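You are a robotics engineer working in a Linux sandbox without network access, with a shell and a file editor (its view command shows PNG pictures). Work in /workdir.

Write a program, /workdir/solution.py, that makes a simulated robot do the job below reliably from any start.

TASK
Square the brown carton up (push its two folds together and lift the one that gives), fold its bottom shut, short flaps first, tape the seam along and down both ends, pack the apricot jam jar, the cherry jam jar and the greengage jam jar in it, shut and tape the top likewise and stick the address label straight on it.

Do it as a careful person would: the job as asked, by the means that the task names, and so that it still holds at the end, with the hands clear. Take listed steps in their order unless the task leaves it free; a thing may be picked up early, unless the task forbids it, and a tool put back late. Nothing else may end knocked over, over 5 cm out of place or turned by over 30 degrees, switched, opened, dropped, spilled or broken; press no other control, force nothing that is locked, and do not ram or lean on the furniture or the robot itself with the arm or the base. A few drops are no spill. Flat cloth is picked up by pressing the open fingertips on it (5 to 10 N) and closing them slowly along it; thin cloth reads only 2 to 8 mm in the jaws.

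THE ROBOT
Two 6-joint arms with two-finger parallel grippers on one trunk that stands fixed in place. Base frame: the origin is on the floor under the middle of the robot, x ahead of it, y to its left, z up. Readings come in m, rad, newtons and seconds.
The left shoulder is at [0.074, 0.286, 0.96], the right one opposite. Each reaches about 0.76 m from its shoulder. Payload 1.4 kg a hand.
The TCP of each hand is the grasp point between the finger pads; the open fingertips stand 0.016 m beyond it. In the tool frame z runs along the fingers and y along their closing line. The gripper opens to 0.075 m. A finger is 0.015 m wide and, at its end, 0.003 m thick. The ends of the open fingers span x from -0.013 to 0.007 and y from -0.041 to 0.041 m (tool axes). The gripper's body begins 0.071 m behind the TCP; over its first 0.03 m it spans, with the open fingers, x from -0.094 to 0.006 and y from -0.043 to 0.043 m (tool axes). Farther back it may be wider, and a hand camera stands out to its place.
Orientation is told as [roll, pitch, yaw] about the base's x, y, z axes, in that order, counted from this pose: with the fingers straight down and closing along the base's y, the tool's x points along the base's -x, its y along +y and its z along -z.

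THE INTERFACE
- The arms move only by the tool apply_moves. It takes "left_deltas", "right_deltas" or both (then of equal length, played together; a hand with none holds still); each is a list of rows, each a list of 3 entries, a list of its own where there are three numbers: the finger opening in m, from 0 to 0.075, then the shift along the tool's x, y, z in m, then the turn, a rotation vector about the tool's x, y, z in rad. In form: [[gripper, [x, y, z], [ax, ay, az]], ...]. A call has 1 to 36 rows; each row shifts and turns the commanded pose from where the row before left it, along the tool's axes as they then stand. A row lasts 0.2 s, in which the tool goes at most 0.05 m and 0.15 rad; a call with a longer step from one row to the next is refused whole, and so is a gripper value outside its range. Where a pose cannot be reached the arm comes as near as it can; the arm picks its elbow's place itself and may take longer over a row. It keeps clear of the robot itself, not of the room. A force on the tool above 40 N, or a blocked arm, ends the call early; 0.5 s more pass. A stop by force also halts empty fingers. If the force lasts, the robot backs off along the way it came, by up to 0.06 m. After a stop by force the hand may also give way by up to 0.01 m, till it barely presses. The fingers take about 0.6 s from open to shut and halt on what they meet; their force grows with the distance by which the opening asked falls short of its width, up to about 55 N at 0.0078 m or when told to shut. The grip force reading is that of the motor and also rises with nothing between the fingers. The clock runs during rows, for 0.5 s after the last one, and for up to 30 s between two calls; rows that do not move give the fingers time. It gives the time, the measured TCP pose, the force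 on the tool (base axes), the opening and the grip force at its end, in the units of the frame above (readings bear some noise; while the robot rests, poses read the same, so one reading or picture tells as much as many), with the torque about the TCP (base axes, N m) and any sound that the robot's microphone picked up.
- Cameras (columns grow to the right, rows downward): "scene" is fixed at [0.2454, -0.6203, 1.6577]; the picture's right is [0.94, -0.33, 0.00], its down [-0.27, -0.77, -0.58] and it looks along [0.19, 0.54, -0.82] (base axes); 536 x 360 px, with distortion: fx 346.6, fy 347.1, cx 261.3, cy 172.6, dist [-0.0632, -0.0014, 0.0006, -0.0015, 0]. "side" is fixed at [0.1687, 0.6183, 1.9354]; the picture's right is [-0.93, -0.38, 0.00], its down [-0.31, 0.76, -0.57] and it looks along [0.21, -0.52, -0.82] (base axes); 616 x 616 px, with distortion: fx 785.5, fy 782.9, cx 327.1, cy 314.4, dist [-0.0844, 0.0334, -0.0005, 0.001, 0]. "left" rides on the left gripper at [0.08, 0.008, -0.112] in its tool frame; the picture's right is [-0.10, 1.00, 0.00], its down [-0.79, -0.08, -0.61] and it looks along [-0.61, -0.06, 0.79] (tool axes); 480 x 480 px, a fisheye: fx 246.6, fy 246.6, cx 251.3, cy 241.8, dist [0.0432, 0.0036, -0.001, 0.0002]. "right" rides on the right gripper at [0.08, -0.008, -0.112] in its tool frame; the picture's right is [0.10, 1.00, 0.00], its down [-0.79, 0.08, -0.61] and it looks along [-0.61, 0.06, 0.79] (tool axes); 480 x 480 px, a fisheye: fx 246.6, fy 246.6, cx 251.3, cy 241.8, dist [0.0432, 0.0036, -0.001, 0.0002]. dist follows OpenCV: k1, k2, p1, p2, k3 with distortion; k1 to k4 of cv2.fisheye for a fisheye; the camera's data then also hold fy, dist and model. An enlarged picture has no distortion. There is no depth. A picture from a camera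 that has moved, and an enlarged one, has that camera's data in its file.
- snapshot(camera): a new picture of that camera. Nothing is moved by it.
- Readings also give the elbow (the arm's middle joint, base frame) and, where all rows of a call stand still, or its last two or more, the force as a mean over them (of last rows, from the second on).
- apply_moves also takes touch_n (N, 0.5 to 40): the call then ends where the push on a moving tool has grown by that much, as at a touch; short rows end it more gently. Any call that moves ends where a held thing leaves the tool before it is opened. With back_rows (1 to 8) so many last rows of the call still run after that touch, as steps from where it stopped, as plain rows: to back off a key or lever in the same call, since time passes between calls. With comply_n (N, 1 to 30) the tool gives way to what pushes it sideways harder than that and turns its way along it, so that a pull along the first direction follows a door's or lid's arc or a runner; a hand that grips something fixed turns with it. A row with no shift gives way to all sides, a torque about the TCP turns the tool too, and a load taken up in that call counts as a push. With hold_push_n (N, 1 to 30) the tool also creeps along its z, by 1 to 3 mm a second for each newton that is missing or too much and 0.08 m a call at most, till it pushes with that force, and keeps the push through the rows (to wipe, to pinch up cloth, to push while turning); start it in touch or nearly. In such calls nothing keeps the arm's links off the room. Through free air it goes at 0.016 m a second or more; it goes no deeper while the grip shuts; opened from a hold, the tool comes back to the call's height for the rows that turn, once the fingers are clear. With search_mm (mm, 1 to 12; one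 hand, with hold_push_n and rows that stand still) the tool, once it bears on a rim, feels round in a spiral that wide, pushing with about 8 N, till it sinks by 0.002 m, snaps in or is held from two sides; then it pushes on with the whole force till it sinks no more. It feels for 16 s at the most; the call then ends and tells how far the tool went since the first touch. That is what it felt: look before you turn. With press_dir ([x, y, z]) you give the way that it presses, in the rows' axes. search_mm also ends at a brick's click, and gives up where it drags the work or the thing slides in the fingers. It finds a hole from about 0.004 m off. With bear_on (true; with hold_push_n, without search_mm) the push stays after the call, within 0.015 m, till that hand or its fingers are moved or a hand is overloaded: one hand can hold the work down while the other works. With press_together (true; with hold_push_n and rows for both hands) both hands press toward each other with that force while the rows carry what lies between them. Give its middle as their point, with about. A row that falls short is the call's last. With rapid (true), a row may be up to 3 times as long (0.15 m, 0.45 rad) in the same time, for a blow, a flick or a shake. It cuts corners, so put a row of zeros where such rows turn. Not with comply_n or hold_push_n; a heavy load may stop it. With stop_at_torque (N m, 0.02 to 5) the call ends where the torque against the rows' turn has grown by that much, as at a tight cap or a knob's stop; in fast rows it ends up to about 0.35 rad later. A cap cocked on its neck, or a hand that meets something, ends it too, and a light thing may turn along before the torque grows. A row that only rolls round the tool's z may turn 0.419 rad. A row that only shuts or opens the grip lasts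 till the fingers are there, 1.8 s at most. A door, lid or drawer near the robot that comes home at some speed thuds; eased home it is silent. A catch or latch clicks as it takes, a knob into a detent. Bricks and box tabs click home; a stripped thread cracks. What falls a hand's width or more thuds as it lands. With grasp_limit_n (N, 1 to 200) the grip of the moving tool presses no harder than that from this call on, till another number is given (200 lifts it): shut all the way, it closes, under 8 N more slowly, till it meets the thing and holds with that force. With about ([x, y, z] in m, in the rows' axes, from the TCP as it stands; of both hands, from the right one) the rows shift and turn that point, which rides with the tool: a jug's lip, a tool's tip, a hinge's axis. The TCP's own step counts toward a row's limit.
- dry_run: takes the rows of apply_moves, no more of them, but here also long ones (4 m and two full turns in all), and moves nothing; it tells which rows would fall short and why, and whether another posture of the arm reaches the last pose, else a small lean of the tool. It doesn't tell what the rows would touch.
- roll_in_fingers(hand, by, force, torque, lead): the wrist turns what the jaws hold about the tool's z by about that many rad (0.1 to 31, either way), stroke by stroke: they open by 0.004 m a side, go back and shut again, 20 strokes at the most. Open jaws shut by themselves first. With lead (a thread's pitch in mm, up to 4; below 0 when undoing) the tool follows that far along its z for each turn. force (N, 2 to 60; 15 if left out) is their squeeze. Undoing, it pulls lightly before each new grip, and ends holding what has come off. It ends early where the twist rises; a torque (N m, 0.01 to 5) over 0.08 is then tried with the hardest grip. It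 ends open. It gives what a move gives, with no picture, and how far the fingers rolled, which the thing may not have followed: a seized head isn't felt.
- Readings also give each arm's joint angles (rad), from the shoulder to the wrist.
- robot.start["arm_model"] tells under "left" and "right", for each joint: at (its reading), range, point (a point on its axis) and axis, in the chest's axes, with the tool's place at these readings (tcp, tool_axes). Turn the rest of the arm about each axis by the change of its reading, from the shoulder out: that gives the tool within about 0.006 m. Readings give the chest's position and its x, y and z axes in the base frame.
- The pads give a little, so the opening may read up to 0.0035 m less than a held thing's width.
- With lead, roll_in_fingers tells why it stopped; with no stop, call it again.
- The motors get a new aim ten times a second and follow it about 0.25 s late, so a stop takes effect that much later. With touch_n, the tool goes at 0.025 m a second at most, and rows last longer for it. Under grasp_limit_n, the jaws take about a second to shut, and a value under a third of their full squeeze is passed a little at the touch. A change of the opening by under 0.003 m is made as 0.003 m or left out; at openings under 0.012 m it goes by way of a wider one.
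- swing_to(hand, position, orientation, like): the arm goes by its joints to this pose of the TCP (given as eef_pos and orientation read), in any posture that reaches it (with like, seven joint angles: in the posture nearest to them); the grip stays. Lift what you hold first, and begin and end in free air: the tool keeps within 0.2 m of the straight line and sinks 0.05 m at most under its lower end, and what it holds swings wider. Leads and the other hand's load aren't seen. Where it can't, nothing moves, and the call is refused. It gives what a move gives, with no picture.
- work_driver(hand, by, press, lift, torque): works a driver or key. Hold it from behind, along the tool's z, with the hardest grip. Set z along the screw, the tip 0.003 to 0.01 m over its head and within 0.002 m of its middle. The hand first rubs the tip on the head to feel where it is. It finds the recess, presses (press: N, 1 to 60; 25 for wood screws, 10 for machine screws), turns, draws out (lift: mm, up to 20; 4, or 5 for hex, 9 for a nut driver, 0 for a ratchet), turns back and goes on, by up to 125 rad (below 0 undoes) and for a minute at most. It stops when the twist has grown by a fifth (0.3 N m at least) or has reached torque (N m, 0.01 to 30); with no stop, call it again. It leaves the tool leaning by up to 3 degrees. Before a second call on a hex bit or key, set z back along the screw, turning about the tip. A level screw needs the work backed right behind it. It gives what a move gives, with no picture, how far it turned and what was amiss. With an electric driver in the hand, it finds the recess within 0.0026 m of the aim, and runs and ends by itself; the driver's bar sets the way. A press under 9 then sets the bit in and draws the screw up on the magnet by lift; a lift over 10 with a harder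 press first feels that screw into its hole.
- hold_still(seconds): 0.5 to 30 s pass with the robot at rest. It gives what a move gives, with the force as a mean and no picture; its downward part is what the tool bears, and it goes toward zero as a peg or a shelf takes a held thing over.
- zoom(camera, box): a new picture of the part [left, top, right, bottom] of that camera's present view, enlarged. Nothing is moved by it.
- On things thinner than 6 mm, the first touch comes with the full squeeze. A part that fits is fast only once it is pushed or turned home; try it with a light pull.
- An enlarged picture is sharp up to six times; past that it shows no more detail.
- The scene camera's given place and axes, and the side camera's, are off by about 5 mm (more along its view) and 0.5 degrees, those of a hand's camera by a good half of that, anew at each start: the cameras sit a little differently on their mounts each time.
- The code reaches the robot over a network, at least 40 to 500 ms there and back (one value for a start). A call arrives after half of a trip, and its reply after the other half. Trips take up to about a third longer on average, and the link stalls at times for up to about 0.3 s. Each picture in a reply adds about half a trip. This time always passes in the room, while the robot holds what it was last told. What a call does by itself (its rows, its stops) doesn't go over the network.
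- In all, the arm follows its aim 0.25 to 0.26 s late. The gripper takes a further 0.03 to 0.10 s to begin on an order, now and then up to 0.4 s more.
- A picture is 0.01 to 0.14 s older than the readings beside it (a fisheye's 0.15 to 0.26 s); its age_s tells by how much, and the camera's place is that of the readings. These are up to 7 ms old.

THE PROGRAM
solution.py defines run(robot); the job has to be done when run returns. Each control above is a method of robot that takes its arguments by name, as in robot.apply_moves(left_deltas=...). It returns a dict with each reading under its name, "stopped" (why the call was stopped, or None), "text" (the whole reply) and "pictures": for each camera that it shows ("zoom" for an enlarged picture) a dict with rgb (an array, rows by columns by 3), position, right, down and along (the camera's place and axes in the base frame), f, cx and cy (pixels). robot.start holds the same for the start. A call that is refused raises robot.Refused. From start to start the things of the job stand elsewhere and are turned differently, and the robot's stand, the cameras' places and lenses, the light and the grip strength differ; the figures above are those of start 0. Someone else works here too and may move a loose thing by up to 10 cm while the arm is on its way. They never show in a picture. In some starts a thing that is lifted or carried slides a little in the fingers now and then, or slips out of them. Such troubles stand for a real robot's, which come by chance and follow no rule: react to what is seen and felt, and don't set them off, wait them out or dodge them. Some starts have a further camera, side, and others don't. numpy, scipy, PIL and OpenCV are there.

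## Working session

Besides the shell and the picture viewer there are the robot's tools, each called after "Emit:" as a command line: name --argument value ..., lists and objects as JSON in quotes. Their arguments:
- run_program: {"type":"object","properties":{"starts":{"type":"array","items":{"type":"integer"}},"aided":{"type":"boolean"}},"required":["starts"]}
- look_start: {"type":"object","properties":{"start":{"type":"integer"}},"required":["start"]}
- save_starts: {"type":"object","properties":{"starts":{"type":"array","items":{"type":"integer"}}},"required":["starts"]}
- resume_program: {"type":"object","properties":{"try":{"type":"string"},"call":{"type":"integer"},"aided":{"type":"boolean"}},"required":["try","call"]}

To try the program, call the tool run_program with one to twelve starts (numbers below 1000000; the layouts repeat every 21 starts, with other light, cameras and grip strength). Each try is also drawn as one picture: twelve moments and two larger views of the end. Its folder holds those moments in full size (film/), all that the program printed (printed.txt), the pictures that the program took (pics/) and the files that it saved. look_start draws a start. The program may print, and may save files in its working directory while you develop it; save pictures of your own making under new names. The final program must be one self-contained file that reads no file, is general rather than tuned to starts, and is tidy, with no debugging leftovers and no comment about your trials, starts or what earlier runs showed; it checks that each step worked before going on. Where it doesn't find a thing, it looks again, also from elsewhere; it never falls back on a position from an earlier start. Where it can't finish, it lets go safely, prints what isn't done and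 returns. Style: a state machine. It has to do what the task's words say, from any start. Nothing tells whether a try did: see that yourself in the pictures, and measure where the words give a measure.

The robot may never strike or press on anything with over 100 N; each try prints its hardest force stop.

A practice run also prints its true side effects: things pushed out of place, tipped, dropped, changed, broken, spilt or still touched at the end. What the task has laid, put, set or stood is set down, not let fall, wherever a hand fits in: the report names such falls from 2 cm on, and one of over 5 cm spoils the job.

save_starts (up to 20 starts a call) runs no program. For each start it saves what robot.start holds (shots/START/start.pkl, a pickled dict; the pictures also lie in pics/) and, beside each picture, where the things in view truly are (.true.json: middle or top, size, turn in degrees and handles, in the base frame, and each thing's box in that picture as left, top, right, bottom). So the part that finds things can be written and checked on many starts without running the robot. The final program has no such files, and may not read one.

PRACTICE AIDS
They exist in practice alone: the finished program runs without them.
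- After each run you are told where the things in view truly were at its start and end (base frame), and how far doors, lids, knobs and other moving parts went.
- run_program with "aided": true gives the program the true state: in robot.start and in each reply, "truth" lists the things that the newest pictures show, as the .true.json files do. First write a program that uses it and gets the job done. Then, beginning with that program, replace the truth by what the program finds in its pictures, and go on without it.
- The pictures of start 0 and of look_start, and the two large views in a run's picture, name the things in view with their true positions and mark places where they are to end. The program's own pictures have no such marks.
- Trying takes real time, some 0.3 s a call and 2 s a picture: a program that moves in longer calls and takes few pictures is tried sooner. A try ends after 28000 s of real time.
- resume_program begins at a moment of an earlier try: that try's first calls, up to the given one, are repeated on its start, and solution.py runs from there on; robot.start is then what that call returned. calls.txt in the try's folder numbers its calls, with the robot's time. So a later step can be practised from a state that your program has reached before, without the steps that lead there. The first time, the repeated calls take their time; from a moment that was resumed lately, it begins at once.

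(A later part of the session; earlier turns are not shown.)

```bash
cd /workdir; ls; ls runs | tail -20; wc -l dev/*.py
```

```text
__pycache__
dev
pics
runs
shots
solution.py
start0
092_start0
092_start1
092_start12
092_start17
092_start19
092_start3
092_start5
092_start8
093_start0
093_start1
093_start10
093_start12
093_start13
093_start14
093_start16
093_start17
093_start19
093_start3
093_start5
093_start8
    43 dev/ba0.py
    75 dev/ba1.py
     9 dev/ba2.py
    19 dev/ba3.py
    89 dev/bot0.py
    25 dev/col.py
   173 dev/dbg.py
    21 dev/dog.py
    19 dev/e1.py
    62 dev/e2.py
    29 dev/e_door.py
    19 dev/e_gun.py
    19 dev/e_long.py
    19 dev/e_over.py
    27 dev/e_pinhook.py
    18 dev/e_short.py
    36 dev/e_stand.py
    51 dev/e_tape.py
    26 dev/e_wedge.py
    16 dev/ev.py
   110 dev/job0.py
   202 dev/job1.py
   341 dev/job2.py
   197 dev/job3.py
   135 dev/kin.py
     4 dev/main.py
    77 dev/mock.py
    11 dev/mont.py
   199 dev/motion.py
    17 dev/off.py
    47 dev/reg.py
    82 dev/see0.py
   106 dev/see1.py
   175 dev/see2.py
    74 dev/see3.py
    76 dev/shapes.py
     1 dev/top.py
  2649 total
```

```bash
cd /workdir; cat dev/job0.py dev/job1.py
```

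```text
Kind = namedtuple('Kind', 'name locate sure least')
FLAT = Kind('the flat carton', locate_flat, .29, .26)
BOX = Kind('the carton', locate_box, .27, .19)
TIPPED = Kind('the carton on its end', locate_tipped, .24, .16)
GUN = Kind('the tape gun', locate_gun, .55, .38)
JARS = Kind('the three jars', locate_jars, .4, .36)
JAR = Kind('the next jar', locate_jar, .4, .36)
LABEL = Kind('the label', locate_label, .6, .28)
CLOSE, WIDELY = .025, .12
LOOKOUTS = np.array([[.39, -.9, 2.47, .6, 1.69, -1.41], [-.58, -.35, 2.02, 1.14, .83, -1.63], [-.27, .9, .97, 1.25, .65, -.37],
                     [-.07, .2, 2.4, -.45, .77, 1.29], [.22, -.26, 2.15, .55, 1.36, .4]])


def peering(hand, box):
    """A pose from which that hand's camera has the whole carton in view."""
    if hand == 'left':
        return facing(hand, box.at(-.15, .12, .12), box.centre, .6)
    return facing(hand, box.at(.02, -.12, .125), box.at(.02, 0), .6)


class Seer(Body):
    """The arms together with the cameras."""
    def __init__(self, robot):
        super().__init__(robot)
        self.fixed = [camera for camera in robot.start['pictures'] if camera not in HANDS]
        self.mounts = {camera: np.zeros(6) for camera in (*self.fixed, *HANDS)}

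    def park(self, *hands):
        aims = {hand: Aim(vec(.24, .46 if hand == 'left' else -.46, 1.02), DOWN, by_joints=True) for hand in hands}
        self.move(speed=.3, **aims)
        for hand in hands:
            if self.arms[hand].astray:
                self.swing(hand, aims[hand])

    def picture(self, camera):
        picture = self.call('snapshot', camera=camera)['pictures'][camera]
        picture = {**picture, 'camera': camera, 'q': self.arms[camera].q if camera in HANDS else None,
                   'axes': np.column_stack([picture['right'], picture['down'], picture['along']])}
        picture = corrected(picture, np.zeros(6), self.mounts[camera])
        return with_edges(unblocked(picture, [(arm.p, arm.R, arm.width) for arm in self.arms.values()]))

    def look(self, *cameras):
        return [self.picture(camera) for camera in cameras]

    def calibrate(self):
        """Looks at the table from several postures, to learn how the hands and cameras truly lie; gives the pictures."""
        self.park(*HANDS)
        pictures = self.look(*self.fixed)
        for postures in LOOKOUTS, (LOOKOUTS[:0:-1] + LOOKOUTS[-2::-1]) / 2:
            for posture in postures:
                self.move(speed=.3, rest=1, **{hand: Aim(*fk(hand, posture)[:2], .075, by_joints=True) for hand in HANDS})
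                pictures += self.look(*HANDS)
            zeros, mounts, agreeing = calibration(pictures)
            print('calibration', {k: np.round(zeros[k] * 1e3).tolist() for k in HANDS}, agreeing)  #D
            if min(agreeing[hand] for hand in HANDS) >= 200:
                break
        self.mounts = mounts
        for hand in HANDS:
            self.arms[hand].set_zeros(zeros[hand])
        return [corrected(picture, np.zeros(6), mounts[picture['camera']]) for picture in pictures]

    def find(self, kind, guess, *hands, **options):
        """Finds a thing where it should be, with these hands' cameras; if it does not show clearly there, searches for it."""
        pictures = self.look(*hands)
        score, thing = kind.locate(pictures, guess, CLOSE, **options)
        if score >= kind.sure:
            return thing
        return self.search(kind, guess, hands[0], pictures + self.look(*self.fixed), **options)

    def search(self, kind, guess, hand, pictures, reach=WIDELY, **options):
        """Looks for a thing all round the guess: in these pictures, then with that hand from other places."""
        for aside in None, 0, .1:
            if aside is not None:
                pictures = self.overlook(hand, guess.centre, aside)
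            score, thing = max((kind.locate(pictures, guess, within, **options) for within in (CLOSE, reach)), key=lambda fit: fit[0])
            if score >= kind.least:
                return thing
        raise Trouble('cannot find ' + kind.name)

    def overlook(self, hand, place, aside):
        """Lifts a hand to look at that place from its own side, and brings it back; gives its picture and the fixed cameras'."""
        back, home = self.arms[hand].aim, unit((BASE[hand] - place) * [1, 1, 0])
        lifted = leaning(hand, back.but(Z * .05), -Y)
        post = vec(place[0], place[1], TABLE + .31) + home * .14 + Y * aside * np.sign(BASE[hand][1])
        self.move(speed=.2, **{hand: [lifted, facing(hand, post, place, .1).but(grip=back.grip, by_joints=True)]})
        pictures = self.look(hand, *self.fixed)
        self.move(speed=.2, **{hand: [lifted.but(by_joints=True), back]})
        return pictures

    def close_in(self, kind, thing, cameras, *stages, **options):
        """Comes up to a thing and looks after each stage, which gives the hands' ways; begins anew if the thing has been moved."""
        for _ in range(5):
            for stage in stages:
                ways = stage(thing)
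                self.move(speed=.25 if stage is stages[0] else .16, **ways)
                if stage is stages[-1]:
                    self.settle(*ways)
                expected, thing = thing, self.find(kind, thing, *cameras, **options)
                if norm((thing.centre - expected.centre)[:2]) > .02:
                    break
            else:
                return thing
        raise Trouble(kind.name + ' does not stay in place')

    def peer(self, box, *hands):
        """Pictures of the carton from these hands, at a distance, and from the fixed cameras."""
        self.move(speed=.3, **{hand: peering(hand, box) for hand in hands})
        return self.look(*hands, *self.fixed)


JAR_NAMES = 'apricot', 'cherry', 'greengage'
TASKS = ('square the carton up', 'fold the bottom shut', 'tape the bottom', *(f'pack the {name} jam jar' for name in JAR_NAMES),
         'fold the top shut', 'tape the top', 'stick the label on straight')
JAR_TOP, LABEL_HEIGHT = .812, .815
JAR_LOAD, GUN_LOAD = (1.5, TIP), (4., vec(.09, -.02, 0))
CARD_WIDTHS, JAR_WIDTHS, GUN_WIDTHS = (.001, .0055), (.04, .058), (.017, .027)
ROLLER, HOOK_TIP = vec(.1965, .0333, -.004), vec(-.003, .033, .016)
SLANT, HELD_AT = .1, .235


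def holds(arm, widths):
    if MOCK: return True  #D
    return widths[0] < arm.width < widths[1]


def hook(flat, s, d, z, tilt=None, force=NONE):
    """The right hand with the tip of its lower finger at the flat carton; left to itself it lies as low as it can."""
    if tilt is None:
        tilt = hook_tilt(flat)
    return Aim(flat.at(s, d, z), flat.Q @ rz(SLANT) @ ry(-tilt) @ rz(math.pi / 2) @ DOWN, .06, force, HOOK_TIP)


def hook_tilt(flat):
    return first_in_reach(np.arange(.95, .6, -.05), lambda tilt: [('right', hook(flat, .275, .146, -.005, tilt))])


def pin(flat, z, force=NONE):
    """The left hand, shut, over the flat carton's far flap."""
    return Aim(flat.at(.125, -.105, z), rz(-.6) @ ry(-.8) @ rz(1.25) @ DOWN, 0, force, TIP)


def hanging(place, yaw, tilt):
    """The right hand with the carton hanging from it, and the carton's axes: along, up its flaps, across."""
    Q = rz(yaw) @ ry(math.pi / 2 - tilt)
    aim = Aim(place, Q @ rz(SLANT) @ ry(-math.pi / 2) @ rz(math.pi / 2) @ DOWN, 0, point=TIP)
    return aim, Q @ -Y, Q @ -X, Q @ Z


def raised(aim, z):
    """The right hand that much higher, and as far back and leaning as its reach asks for."""
    out = (aim.p - BASE['right']) * [1, 1, 0]
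    return leaning('right', aim.but(Z * z - unit(out) * max(0, norm(out) - .57) * z * 7), -Y)


def straddle(box, opening, h, down=0.):
    """The left hand at the near end, a finger on each long flap."""
    return Aim(box.at(-.078, 0, h), frame(rotv(-box.w * .4) @ -Z, x=-box.e), opening, -Z * down, TIP + X * .008)


def steady(box, t, h, down=0.):
    """The left hand round the left upper edge of the shut carton."""
    R = frame(rotv(-box.e * .6) @ -Z, x=-box.e)
    return leaning('left', Aim(box.at(-.015, t, h), R, .05, -Z * down, pad(.05, -1)), -box.w, .4)


def pinching(label, slant, tilt, grip=0, back=0.):
    """The left hand at the near end of a label, slanting across it and tilted about its short side."""
    Q = rz(label.yaw)
    R = Q @ ry(tilt) @ rz(slant) @ frame(X, y=-Z)
    return Aim(label.centre + Q @ vec(-.042, -.015 * slant, 0) - R[:, 2] * back, R, grip, point=TIP)


class Job(Seer):
    """The state machine: each state is a method that gives the name of the next one."""
    def __init__(self, robot):
        super().__init__(robot)
        self.attempts, self.undone = {}, list(TASKS)
        self.end, self.packed = 'bottom', 0
        self.flat = self.box = self.spot = self.gun = self.jars = self.label = None
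        self.taken_at = self.held = self.slant = None
        self.aside, self.trim, self.hold_at, self.far_end_taped = 0., NONE, .068, False

    def attempt(self, what, most):
        """Counts the attempts at a step, from 0, and gives up after the last."""
        count = self.attempts[what] = self.attempts.get(what, -1) + 1
        if count >= most:
            raise Trouble('could not ' + what)
        return count

    def done(self, task):
        self.undone = [other for other in self.undone if other != task]

    def survey(self):
        """Finds the things of the job, and picks a spot for the carton that is on the table and clear of them."""
        pictures = self.calibrate()
        left, right = ([picture for picture in pictures if picture['camera'] != other][:4] for other in ('right', 'left'))
        self.park(*HANDS)
        self.flat = self.search(FLAT, Flat((.48, .03), rad(8)), 'right', pictures[:len(self.fixed) + 4], .14)
        self.gun = self.search(GUN, Pose(vec(.64, -.24, TABLE), -math.pi / 2), 'right', right)
        self.jars = self.search(JARS, Pose(vec(.44, -.33, JAR_TOP), 0), 'right', right, .21)
        self.label = self.search(LABEL, Pose(vec(.42, .33, LABEL_HEIGHT), 0), 'left', left, .15)
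        jars, gun = np.mean([jar.centre for jar in self.jars], 0), self.gun.centre
        y = np.clip(gun[1] + .215 - (gun[0] - .6) * .4, np.clip(jars[1] + .275, -.01, .04), .055)
        x = np.clip(min(self.label.centre[0] + .04, jars[0] - .01), .45, .48)
        self.spot = Box((x, y), WORK_YAW, SEAM_ON_FLAPS)
        print('spot', self.spot.centre)  #D
        return 'pry'

    def pry(self):
        """Slides a finger under the upper bottom flap of the flat carton, against the other hand, and pinches it."""
        attempt = self.attempt('open the flat carton', 7)
        firm, s, higher = ((1, .26, 0), (1.3, .25, 0), (1, .27, .003), (.75, .26, 0))[attempt % 4]
        flat = self.flat = self.close_in(
            FLAT, self.flat, ('right', 'left'),
            lambda flat: dict(left=pin(flat, .13).but(by_joints=True), right=hook(flat, .265, .13, .15).but(by_joints=True)),
            lambda flat: dict(left=pin(flat, .04), right=hook(flat, .265, .1, .03)))
        push, low = unit(-flat.n - flat.e * .48), hook_tilt(flat)
        self.move(left=pin(flat, .008, -Z * 2), right=hook(flat, .265, .1, .006, force=-Z * 2), speed=.05)
        self.show('down')  #D
        level = self.right.at(HOOK_TIP)[2] - TABLE - .005 + higher
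        self.move(left=pin(flat, .008, -Z * 8), speed=.07,
                  right=[hook(flat, .27, .11, level + .022), hook(flat, .275, .146, level + .016), hook(flat, .275, .144, level)])
        self.settle('right', within=.0015)
        for place, tilt, force, speed in (((s, .11, level - .002), low, 0, .05), ((s, .11, level - .002), low, firm, .05),
                                          ((s, .11, level + .012), low + .05, 2.2 * firm, .025),
                                          ((s - .002, .102, level + .07), 1.02, 2.4 * firm, .05), ((.248, .079, level + .06), 1.02, 3.2, .05)):
            stopped = self.move(right=hook(flat, *place, tilt, push * force + Z * (force > 1.5) * .5),
                                left=pin(flat, .008, -Z * 8 - push * force / 2), speed=speed)
            self.show('in', 'right'); self.depth()  #D
            if stopped:
                break
        else:
            self.move(right=self.right.aim.but(point=TIP, grip=0, shift=self.right.R[:, 1] * .03), rest=3)
            self.depth(); self.angles(); self.show('shut')  #D
            if holds(self.right, CARD_WIDTHS):
                return 'square'
        self.move(right=[hook(flat, .26, .09, .025), hook(flat, .26, .14, .025), hook(flat, .26, .14, .1)], left=pin(flat, .06), speed=.08)
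        return 'pry'

    def square(self):
        """Lifts the carton by its flap and pushes the free fold toward the held one, well past square."""
        place = vec(.42, self.spot.centre[1] + .04, 1.097)

        def door(angle, force, gap=.007):
            hold, e, d, w = hanging(place, .35, tilt)
            a = rad(angle)
            along, out = -math.cos(a) * e - math.sin(a) * w, math.cos(a) * w - math.sin(a) * e
            touch = place - e * (HELD_AT - .15) - d * .06 + w * .008 + along * .12 + out * gap
            lean = np.interp(angle, [0, 70], [.3, 1.1])
            return dict(left=Aim(touch, frame(-d - lean * out, x=along), 0, -out * force, TIP),
                        right=hold.but(point=hold.R.T @ (touch - hold.tcp), force=out * force * .9))

        for tilt in np.arange(.45, .8, .05):
            if all(margin(hand, aim.tcp, aim.R) > .05 for step in ((0, 0, .04), (60, 0), (130, 0)) for hand, aim in door(*step).items()):
                break
        print('tilt', tilt, [round(margin(hand, aim.tcp, aim.R), 2) for angle in (0, 60, 130) for hand, aim in door(angle, 0).items()])  #D
        held, start = self.right.aim.but(force=NONE, p=self.right.at(TIP)), door(0, 0, .04)
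        self.move(left=self.left.aim.but(vec(-.02, .05, .12), force=NONE), right=held.but(vec(-.01, .02, .05)), speed=.12)
        aside = leaning('left', start['left'].but(Z * .05), -Y, .3)
        self.move(left=leaning('left', aside.but(Y * .1), -Y).but(by_joints=True), speed=.25)
        self.move(right=[hanging(vec(.42, min(held.p[1] + .02, place[1]), 1.02), .25, .9)[0], hanging(place, .35, tilt)[0]], speed=.15)
        self.angles('hang')  #D
        if holds(self.right, CARD_WIDTHS):
            self.move(left=[aside, start['left']], right=start['right'], speed=.15)
            self.in_step(*(door(*step) for step in ((2, 1), (20, 3.5), (40, 3.5), (60, 3), (80, 2.5), (100, 2), (116, 2), (134, 2))), speed=.1, rest=12)
            self.angles('door')  #D
            self.in_step(door(100, 0), door(70, 0, .03), speed=.12)
            self.move(left=self.left.aim.but(vec(0, .12, .03), force=NONE), speed=.2)
            self.angles('sprung')  #D
        self.park('left')
        return 'stand' if holds(self.right, CARD_WIDTHS) else 'regain_flat'

    def regain_flat(self):
        """Finds the carton where it has fallen flat again."""
        self.park(*HANDS)
        self.flat = self.search(FLAT, Flat(self.spot.centre, rad(15)), 'right', self.look(*HANDS, *self.fixed), .16)
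        return 'pry'

    def in_step(self, *steps, **how):
        """Moves both hands through these pairs of aims."""
        return self.move(**{hand: [aims[hand] for aims in steps] for hand in HANDS}, **how)

    def stand(self):
        """Sets the carton down on its top flaps, on one edge first, and eases it over onto the other."""
        box, opening = self.spot.but(centre=self.spot.centre + X * .02), .035
        yaw = box.yaw + math.pi / 2

        def grip_at(tilt):
            aside, height = -.074 - .206 * math.sin(tilt) + .148 * math.cos(tilt), .206 * math.cos(tilt) + .148 * math.sin(tilt)
            return box.centre + box.way(HELD_AT - .255, aside, height)

        tilt = first_in_reach(np.arange(.2, .52, .03), lambda t: [('right', hanging(grip_at(t) + Z * .01, yaw, t)[0])], .04)
        down = hanging(grip_at(tilt) + Z * .003, yaw, tilt)[0]
        self.move(right=[hanging(down.p + Z * .032, yaw, tilt + .1)[0], down], speed=.13)
        self.show('down', 'right'); self.angles(f'tilt {tilt:.2f}')  #D
        finger = pad(opening, np.sign(down.R[:, 1] @ box.w))
        way = [Aim(grip_at(tilt * (1 - k)) + box.way(0, .008, .012) * k, hanging(NONE, yaw, tilt + .35 * k)[0].R, opening, point=finger)
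               for k in (.3, .65, 1)]
        self.move(right=down.but(grip=.012), rest=1)
        self.move(right=way, speed=.1)
        self.angles('eased')  #D
        clear = way[-1].but(R=rotv(box.e * .12) @ way[-1].R)
        self.move(right=[clear.but(box.way(0, .005, .055)), clear.but(box.way(0, -.06, .095))], speed=.12)
        try:
            self.box = self.search(BOX, self.spot.but(skew=.15), 'right', self.peer(self.spot, *HANDS), skew=.3, plays=(21,) * 4)
        except Trouble:
            return 'regain_flat'
        self.done('square the carton up')
        self.park('left')
        return 'crease'
```

```bash
cd /workdir; cat dev/job2.py
```

```text
    def crease(self):
        """The right hand pinches a short flap that still stands and bends it in, so that it takes a set;
        by it, the hand also draws the carton to its spot."""
        box, spot = self.box, self.spot.but(seam=self.box.seam)
        standing = [number for number in (0, 1) if box.angles[number] < 16]
        if not standing:
            return 'fold_short'
        self.attempt('crease the short flaps of the ' + self.end, 6)
        number, angles = standing[0], list(box.angles)
        squared = box.but(skew=0)
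        if norm(box.centre - spot.centre) < .015 and abs(box.yaw - spot.yaw) < .08:
            spot = squared

        def nip(at, angle, grip=0, back=0., weight=0.):
            hinge, up, _ = at.flap(SIDES[number], angle)
            R = frame(at.across * math.sin(lean) - up * math.cos(lean), x=-at.across)
            return Aim(hinge + at.across * (lean * .06 - .022) + up * .055 - R[:, 2] * back, R, grip, -Z * weight, TIP)

        for lean in np.arange(.4, .9, .05):
            if all(margin('right', aim.tcp, aim.R) > .06 for aim in (nip(box, angles[number], back=.05), nip(squared, 51), nip(spot, 30, back=.05))):
                break
        print('lean', lean)  #D
        ready = nip(box, angles[number], .045, .05)
        self.move(right=[leaning('right', ready.but(box.way(0, -.02, .025)), box.e).but(by_joints=True), ready], speed=.22)
        self.settle('right')
        self.move(right=nip(box, angles[number], .045), speed=.08)
        self.move(right=nip(box, angles[number]), rest=3)
        self.show('shut', 'right'); self.angles()  #D
        if holds(self.right, CARD_WIDTHS):
            self.move(right=[nip(box, 8, weight=3), nip(box.but(skew=box.skew / 2), 28, weight=3), nip(squared, 51, weight=3)], speed=.08, rest=4)
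            self.show('52', 'right'); self.angles()  #D
            if spot is not squared:
                self.move(right=[nip(squared, 44), nip(spot, 44, weight=-.5)], speed=.06)
                self.settle('right')
            box, angles[number] = spot, 28
            self.move(right=nip(box, 30), speed=.1)
            self.show('30', 'right'); self.angles()  #D
        self.move(right=self.right.aim.but(grip=.03), rest=1)
        clear = self.right.aim.but(self.right.aim.R[:, 2] * -.04)
        self.move(right=[clear, leaning('right', clear.but(box.way(0, -.02, .025)), box.e)], speed=.12)
        self.refind(box.but(angles=angles), skew=.2, plays=(30, 30, 21, 21))
        return 'crease'

    def refind(self, box, **options):
        """Finds the carton anew with the right hand's camera."""
        self.box = self.close_in(BOX, box, ('right',), lambda box: dict(right=peering('right', box)), **options)

    def fold_short(self):
        """Each hand pushes one short flap in; the right one's open fingers end up holding both."""
        self.attempt('fold the short flaps of the ' + self.end, 5)
        box, shift = self.box, NONE

        def near(angle, force=0., gap=.002):
            hinge, up, out = box.flap(NEAR, angle)
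            R = frame(rotv(-box.w * np.interp(angle, [30, 90], [.7, 1.1])) @ -Z, x=-box.w)
            return Aim(hinge - box.across * .036 + up * .05 + out * gap, R, 0, -out * force, TIP)

        def far(angle, force=0., gap=.002):
            hinge, up, out = box.flap(FAR, angle)
            place = hinge - box.w * .003 + up * self.hold_at + out * gap + shift
            return leaning('right', Aim(place, frame(-Z, x=-box.w), .075, -out * force, pad(.075, -1) + X * .005), box.e, .3)

        a, b = box.angles[:2]
        left, right = near(a, gap=.016), far(b, gap=.016)
        self.move(left=[leaning('left', left.but(box.way(-.04, .01, .06)), -box.w).but(by_joints=True), left],
                  right=[leaning('right', right.but(box.way(0, -.01, .05)), box.e).but(by_joints=True), right], speed=.22)
        self.settle(*HANDS)
        self.move(left=[near(a, .4), near(a + 8, 1.6)], right=[far(b, .4), far(b + 8, 1.6)], speed=.06)
        self.show('touch'); self.angles()  #D
        box = box.but(skew=0)
        for one, other in (55, 50), (75, 56), (94, 64), (96, 80):
            self.move(left=near(max(one, a + 10), 2.8), right=far(max(other, b + 8), 2.8), speed=.07)
            self.show(f'{one}'); self.angles()  #D
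        shift = -box.e * np.clip(self.right.miss() @ box.e, -.01, .01)
        self.move(right=far(96, 3), speed=.07)
        self.show('in'); self.angles()  #D
        away = self.left.aim.but(force=NONE)
        self.move(left=[away.but(box.way(-.015, 0, .015)), away.but(box.way(-.06, 0, .06))], right=self.right.aim.but(force=-Z * 5.5), speed=.1)
        self.show('held'); self.angles()  #D
        self.box = box.but(angles=(95, 95, *box.angles[2:]))
        return 'fold_left'

    def corner(self, side, angle, grip=0, back=0., weight=0.):
        """The left hand at the near corner of a long flap that stands at that angle."""
        def at(angle, lean, back):
            hinge, up, _ = self.box.flap(side, angle)
            R = frame(self.box.e * math.sin(lean) - up * math.cos(lean), x=-up)
            return Aim(hinge - self.box.e * .077 + up * .044 - R[:, 2] * back, R, grip, -Z * weight, TIP)

        leans = np.arange(1.3, .9, -.05)
        return at(angle, first_in_reach(leans, lambda lean: [('left', at(0, lean, .055)), ('left', at(73, lean, 0)), ('left', at(44, lean, .05))], .06), back)

    def face_long(self, side, plays):
        """Brings the left hand before a long flap and looks at the carton."""
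        self.move(left=self.corner(side, 0, .045, .055), speed=.15, rest=1)
        self.box = self.find(BOX, self.box, 'left', plays=plays)

    def pinch_long(self, side):
        """Pinches the long flap and turns it half way in; tells whether it has it."""
        angle = self.box.angles[SIDES.index(side)]
        self.move(left=self.corner(side, angle, .045, .045), speed=.15)
        self.settle('left')
        self.move(left=self.corner(side, angle, .045), speed=.08)
        self.move(left=self.corner(side, angle), rest=3)
        self.show('shut', 'left'); self.angles()  #D
        if holds(self.left, CARD_WIDTHS):
            self.move(left=[self.corner(side, max(turn, angle), weight=4) for turn in (5, 20, 36)], speed=.08)
            self.show('36', 'left'); self.angles()  #D
            if holds(self.left, CARD_WIDTHS):
                return True
            self.move(left=self.corner(side, 10), speed=.08)
        self.move(left=self.left.aim.but(grip=.03), rest=1)
        self.move(left=self.corner(side, 5, .03, .055), speed=.1)
        return False

    def pressing(self, t, h, force=0.):
        """The right hand, open, over the middle of the carton."""
        return leaning('right', Aim(self.box.at(.01, t, h), frame(-Z, x=-self.box.w), .075, -Z * force, TIP + X * .008), self.box.e, .3)

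    def fold_left(self):
        """The left hand turns the left long flap in over the short ones; the right hand leaves those and comes down on it."""
        self.face_long(LEFT, (51, 51, 21, 21))
        near, far = self.box.angles[:2]
        if min(near, far) < 70 or not self.pinch_long(LEFT):
            self.hold_at = np.clip(self.hold_at + .003 * (near < 70) - .005 * (far < 70), .058, .073)
            self.move(right=[self.right.aim.but(force=NONE).but(Z * .03), self.pressing(-.02, .09)], speed=.1,
                      left=self.left.aim.but(self.box.way(-.02, .03, .05)))
            self.refind(self.box.but(angles=(48, 48, *self.box.angles[2:])), skew=.15, plays=(30, 30, 21, 21))
            return 'crease'
        self.move(right=[self.pressing(-.012, .02), self.pressing(-.02, .06)], speed=.12)
        self.move(left=[self.corner(LEFT, angle, weight=4) for angle in (54, 72)], speed=.08)
        self.show('72', 'left'); self.angles()  #D
        self.move(right=[self.pressing(.012, .05), self.pressing(.03, .018, 2), self.pressing(.03, .018, 7)],
                  left=self.corner(LEFT, 72, weight=1), speed=.08)
        self.move(left=self.corner(LEFT, 72, .012), rest=1)
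        self.move(left=self.corner(LEFT, 72, .012, .05), speed=.1)
        self.move(left=self.corner(LEFT, 30, .03, .07).but(Z * .02), right=self.pressing(.03, 0, 9), speed=.1)
        self.show('flat', 'right'); self.angles()  #D
        self.box = self.box.but(angles=(90, 90, 90, self.box.angles[3]))
        return 'fold_right'

    def fold_right(self):
        """The left hand turns the right long flap in until it takes a set; then both hands let go."""
        self.attempt('fold the long flaps of the ' + self.end, 4)
        self.face_long(RIGHT, (0, 0, 0, 21))
        if not self.pinch_long(RIGHT):
            return 'fold_right'
        self.move(left=[self.corner(RIGHT, angle, weight=4) for angle in (54, 72)], speed=.08, rest=15)
        self.show('72', 'left'); self.angles()  #D
        self.move(left=[self.corner(RIGHT, 56, weight=2), self.corner(RIGHT, 42)], speed=.1)
        self.move(left=self.corner(RIGHT, 42, .016), rest=1)
        self.move(left=self.corner(RIGHT, 42, .016, .05), right=[self.pressing(.03, .02, 3), self.pressing(.03, .045), self.pressing(.01, .1)], speed=.1)
        self.move(left=self.left.aim.but(self.box.way(0, .03, .07)), right=peering('right', self.box))
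        self.angles('let go')  #D
        self.box = self.box.but(angles=(88, 88, 50, 40))
        return 'fetch_gun'

    def take(self, grip, widths, load):
        """The right hand takes a thing of that width and lifts it; tells whether it has it."""
        self.move(right=grip.but(grip.R[:, 2] * -.04), speed=.1)
        self.move(right=grip, speed=.07)
        self.move(right=grip.but(grip=0), rest=5)
        self.show('shut', 'right')  #D
        if holds(self.right, widths):
            self.taken_at, self.right.load = grip.but(grip=0), load
        else:
            self.move(right=grip, rest=2)
        self.move(right=[raised(grip.but(grip=None), z) for z in (.04, .11, .19)], speed=.13)
        return self.carries(widths)

    def carries(self, widths):
        if not holds(self.right, widths):
            self.right.load = None
        return self.right.load is not None

    def put_back(self):
        """Sets what the right hand carries down where it was taken from."""
        grip = self.taken_at
        self.move(right=[raised(grip, .19).but(by_joints=True), raised(grip, .11), raised(grip, .03)], speed=.2)
        self.move(right=grip.but(Z * .004), speed=.05)
        self.right.load = None
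        self.move(right=grip, speed=.05)
        self.show('laid', 'right')  #D
        opening = min(self.right.width + .028, .075)
        self.move(right=grip.but(grip=opening), rest=2)
        self.move(right=[aim.but(grip=opening) for aim in (grip.but(grip.R[:, 2] * -.04), raised(grip, .11))], speed=.12)

    def fetch_gun(self):
        """Picks the tape gun up by its handle."""
        self.attempt('pick up the tape gun for the ' + self.end, 4)

        def handle(gun):
            aim = Aim(vec(*gun.centre[:2], TABLE + .025), frame(-Z, x=rz(gun.yaw) @ X), .06)
            return leaning('right', aim, aim.R[:, 0], .2)

        self.gun = self.close_in(GUN, self.gun, ('right',),
                                 lambda gun: dict(right=[raised(handle(gun), .19).but(by_joints=True), raised(handle(gun), .09)]))
        return 'aim_gun' if self.take(handle(self.gun), GUN_WIDTHS, GUN_LOAD) else 'fetch_gun'

    def roller(self, box, s, h, lean, force=NONE):
        """The right hand with the gun's roller over the seam's line and its handle leaning that many degrees ahead."""
        R = rz(box.yaw + math.pi / 2) @ rx(-rad(lean)) @ np.column_stack([-Z, Y, X])
        return Aim(box.at(s, self.aside, h), R, 0, force, ROLLER)

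    def aim_gun(self):
        """Brings the gun to the far end and sees from the near one how far its roller is off the seam's line."""
        self.attempt('tape the ' + self.end, 5)
        self.aside, self.trim = 0., NONE

        def ready(box):
            return dict(left=[straddle(box, .075, .1).but(box.way(-.03, .01, 0), by_joints=True), straddle(box, .075, .075)],
                        right=[self.roller(box, .15, .08, -10).but(-box.w * .04, by_joints=True), self.roller(box, .14, .06, -10)])

        box = self.box = self.close_in(BOX, self.box, ('left',), ready, plays=(0, 0, 45, 45))
        for h in .06, .085:
            self.move(right=self.roller(box, .14, h, -10))
            score, offset = locate_tape(self.picture('left'), self.right.at(ROLLER) + Z * .01, box.w, Z, .04)
            print('roller %.2f %.3f' % (score, offset), self.roller_error())  #D
            if score > .2:
                self.aside = -offset
                break
        return 'shut_flaps' if self.carries(GUN_WIDTHS) else 'fetch_gun'

    def shut_flaps(self):
        """The left hand presses both long flaps down, while the gun goes down behind the far end."""
        box = self.box
        left, right = (rad(min(angle, 90)) for angle in box.angles[2:])
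        middle = box.w * FLAP * (math.sin(right) - math.sin(left)) / 2
        self.move(left=straddle(box, .075, .065).but(middle), right=[self.roller(box, .14, h, -10) for h in (0, -.065)], speed=.15)
        self.settle(*HANDS)
        self.held = straddle(box, .04, 0, 20)
        self.move(left=straddle(box, .075, .027, 4).but(middle / 2), speed=.05)
        self.move(left=[straddle(box, .06, .018, 8), straddle(box, .04, .008, 14), self.held], speed=.05)
        self.show('hold', 'left'); self.angles()  #D
        seen = BOX.locate(self.look('left'), box.but(angles=SHUT), .01, plays=(0, 0, 57, 57))[1]
        if min(seen.angles[2:]) < 62:
            self.move(left=[self.held.but(force=-Z * 3), straddle(box, .06, .03), straddle(box, .075, .075)], speed=.1)
            return 'aim_gun'
        self.box = box.but(angles=SHUT)
        self.done(f'fold the {self.end} shut')
        return 'tape_far_end'

    def rolled_to(self):
        """Where the roller is, in the carton's axes."""
        return self.box.Q.T @ (self.right.at(ROLLER) - self.box.at(0, 0))

    def roll(self, s, h, lean, push, down):
        """Takes the roller there, pushing it toward the near end and down."""
        box = self.box
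        aim = self.roller(box, s, h, lean, -box.e * push - Z * down)
        self.move(right=aim.but(self.trim), left=self.held.but(force=self.held.force + box.e * push * .7), speed=.05)
        miss = self.right.at(ROLLER) - aim.p
        free = [box.w] + [box.e] * (down > 6) + [Z] * (push < 0)
        self.trim = np.clip(sum(way * ((self.trim - .6 * miss) @ way) for way in free), -.02, .02)
        print(f'roll {s:.3f} {h:.3f} {lean} {push} {down} at', np.round(self.rolled_to() * 1e3), 'true', self.true_roller(), 'F', np.round(box.Q.T @ self.right.force), self.heard[7:])  #D

    def lay(self, back, *steps):
        """Rolls through these steps. Until the tape is heard to come off the roll, it goes back and tries a little to either side.
        Tells whether it was heard."""
        line = self.aside
        for number, shift in enumerate((0, .009, -.009, .018, -.018, 0)):
            self.aside, sounds = line + shift, ''
            for step in [back] * 2 * (number > 0) + list(steps):
                self.roll(*step)
                sounds += self.heard
            if sounds.endswith('rip'):
                return True
        return False

    def tape_far_end(self):
        """Runs the gun up the far end and over its edge."""
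        self.roll(.121, -.068, -10, 1, 0)
        self.far_end_taped |= self.lay((.121, -.066, -10, 1, 0), (.117, -.058, -10, 6, 0), (.117, -.04, -10, 7, 0), (.117, -.016, -10, 6, 0))
        wall = self.rolled_to()[0]
        for h in np.arange(-.006, .036, .006):
            self.roll(.117, h, -5, 3.2, 0)
            if self.rolled_to()[0] < wall - .009:
                break
        self.roll(.1, .012, 0, 0, 9)
        return 'tape_seam'

    def tape_seam(self):
        """Runs the gun along the seam; half way, the left hand makes room and holds the carton from the side."""
        box = self.box
        self.lay((.095, .012, 0, 0, 2), (.08, .012, 0, 1.2, 9), (.055, .012, 0, 1.2, 9))
        self.lay((.06, .012, 0, 0, 2), (.027, .012, 0, 1.2, 9))
        lifted = self.held.but(box.way(-.03, 0, .03), force=NONE)
        self.move(left=[self.held.but(force=-Z * 3), lifted, lifted.but(box.way(0, .07, .01), R=rotv(-box.e * .5) @ lifted.R),
                        steady(box, .07, .035), steady(box, .055, .015)], speed=.15)
        self.held = steady(box, .055, 0, 14)
        self.move(left=[steady(box, .055, 0, 3), self.held], speed=.06)
        self.show('steady', 'left'); self.angles()  #D
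        self.lay((.03, .012, 0, 0, 2), (-.015, .012, 16, 1.2, 9))
        self.lay((-.012, .012, 16, 0, 2), (-.05, .012, 36, 1.2, 9))
        return 'tape_near_end'

    def tape_near_end(self):
        """Runs the gun over the near edge and down that end, and tips it until its blade cuts."""
        self.lay((-.05, .012, 36, 0, 2), (-.072, .012, 54, 1.2, 9), (-.09, .012, 54, 1.2, 7))
        level = self.rolled_to()[2]
        for s in np.arange(-.102, -.15, -.007):
            self.roll(s, level + .004, 54, 2, 3)
            if self.rolled_to()[2] < level - .012:
                break
        self.roll(-.119, level - .03, 54, -2, 1.2)
        self.lay((-.121, level - .03, 54, -1, 1.2), (-.117, level - .034, 54, -5, 1.2), (-.117, level - .052, 54, -6, 1.2))
        self.roll(-.117, level - .066, 54, -6, 1.2)
        for lean in 42, 32, 22:
            self.roll(-.117, level - .066, lean, -2, 0)
            if 'snap' in self.heard:
                break
        return 'leave_tape'

    def leave_tape(self):
        """Takes both hands off the carton, and looks whether the tape lies along the seam and down the near end."""
        box = self.box
        self.move(right=[self.roller(box, -.135, -.05, 28), self.roller(box, -.14, .04, 15), self.roller(box, -.1, .06, 0).but(-box.w * .05)],
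                  left=[steady(box, .055, 0, 8), steady(box, .06, .02), steady(box, .09, .05).but(box.e * -.03)], speed=.12)
        print('left the carton', self.heard)  #D

        def apart(box):
            return dict(left=facing('left', box.at(-.1, 0, .14), box.centre, .6), right=self.roller(box, .16, .07, 0).but(-box.w * .08, by_joints=True))

        box = self.box = self.close_in(BOX, box, ('left',), apart, plays=(0, 0, 57, 57))
        picture = self.picture('left')
        strips = [(box.at(s, 0, .002), box.w, box.e, .05) for s in (-.075, -.025, .025, .075)] + [(box.at(-LONG - .002, 0, -.028), box.w, Z, .016)]
        print('tape', [np.round(locate_tape(picture, *strip), 3).tolist() for strip in strips], self.far_end_taped)  #D
        if not self.carries(GUN_WIDTHS):
            return 'fetch_gun'
        if not self.far_end_taped or min(locate_tape(picture, *strip)[0] for strip in strips) < .13:
            return 'aim_gun'
        self.done('tape the ' + self.end)
        self.far_end_taped = False
        return 'return_gun'

    def return_gun(self):
        """Lays the gun down where it was."""
        self.put_back()
        self.gun = self.find(GUN, self.gun, 'right')
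        return 'tip_over' if self.end == 'bottom' else 'fetch_label'
```

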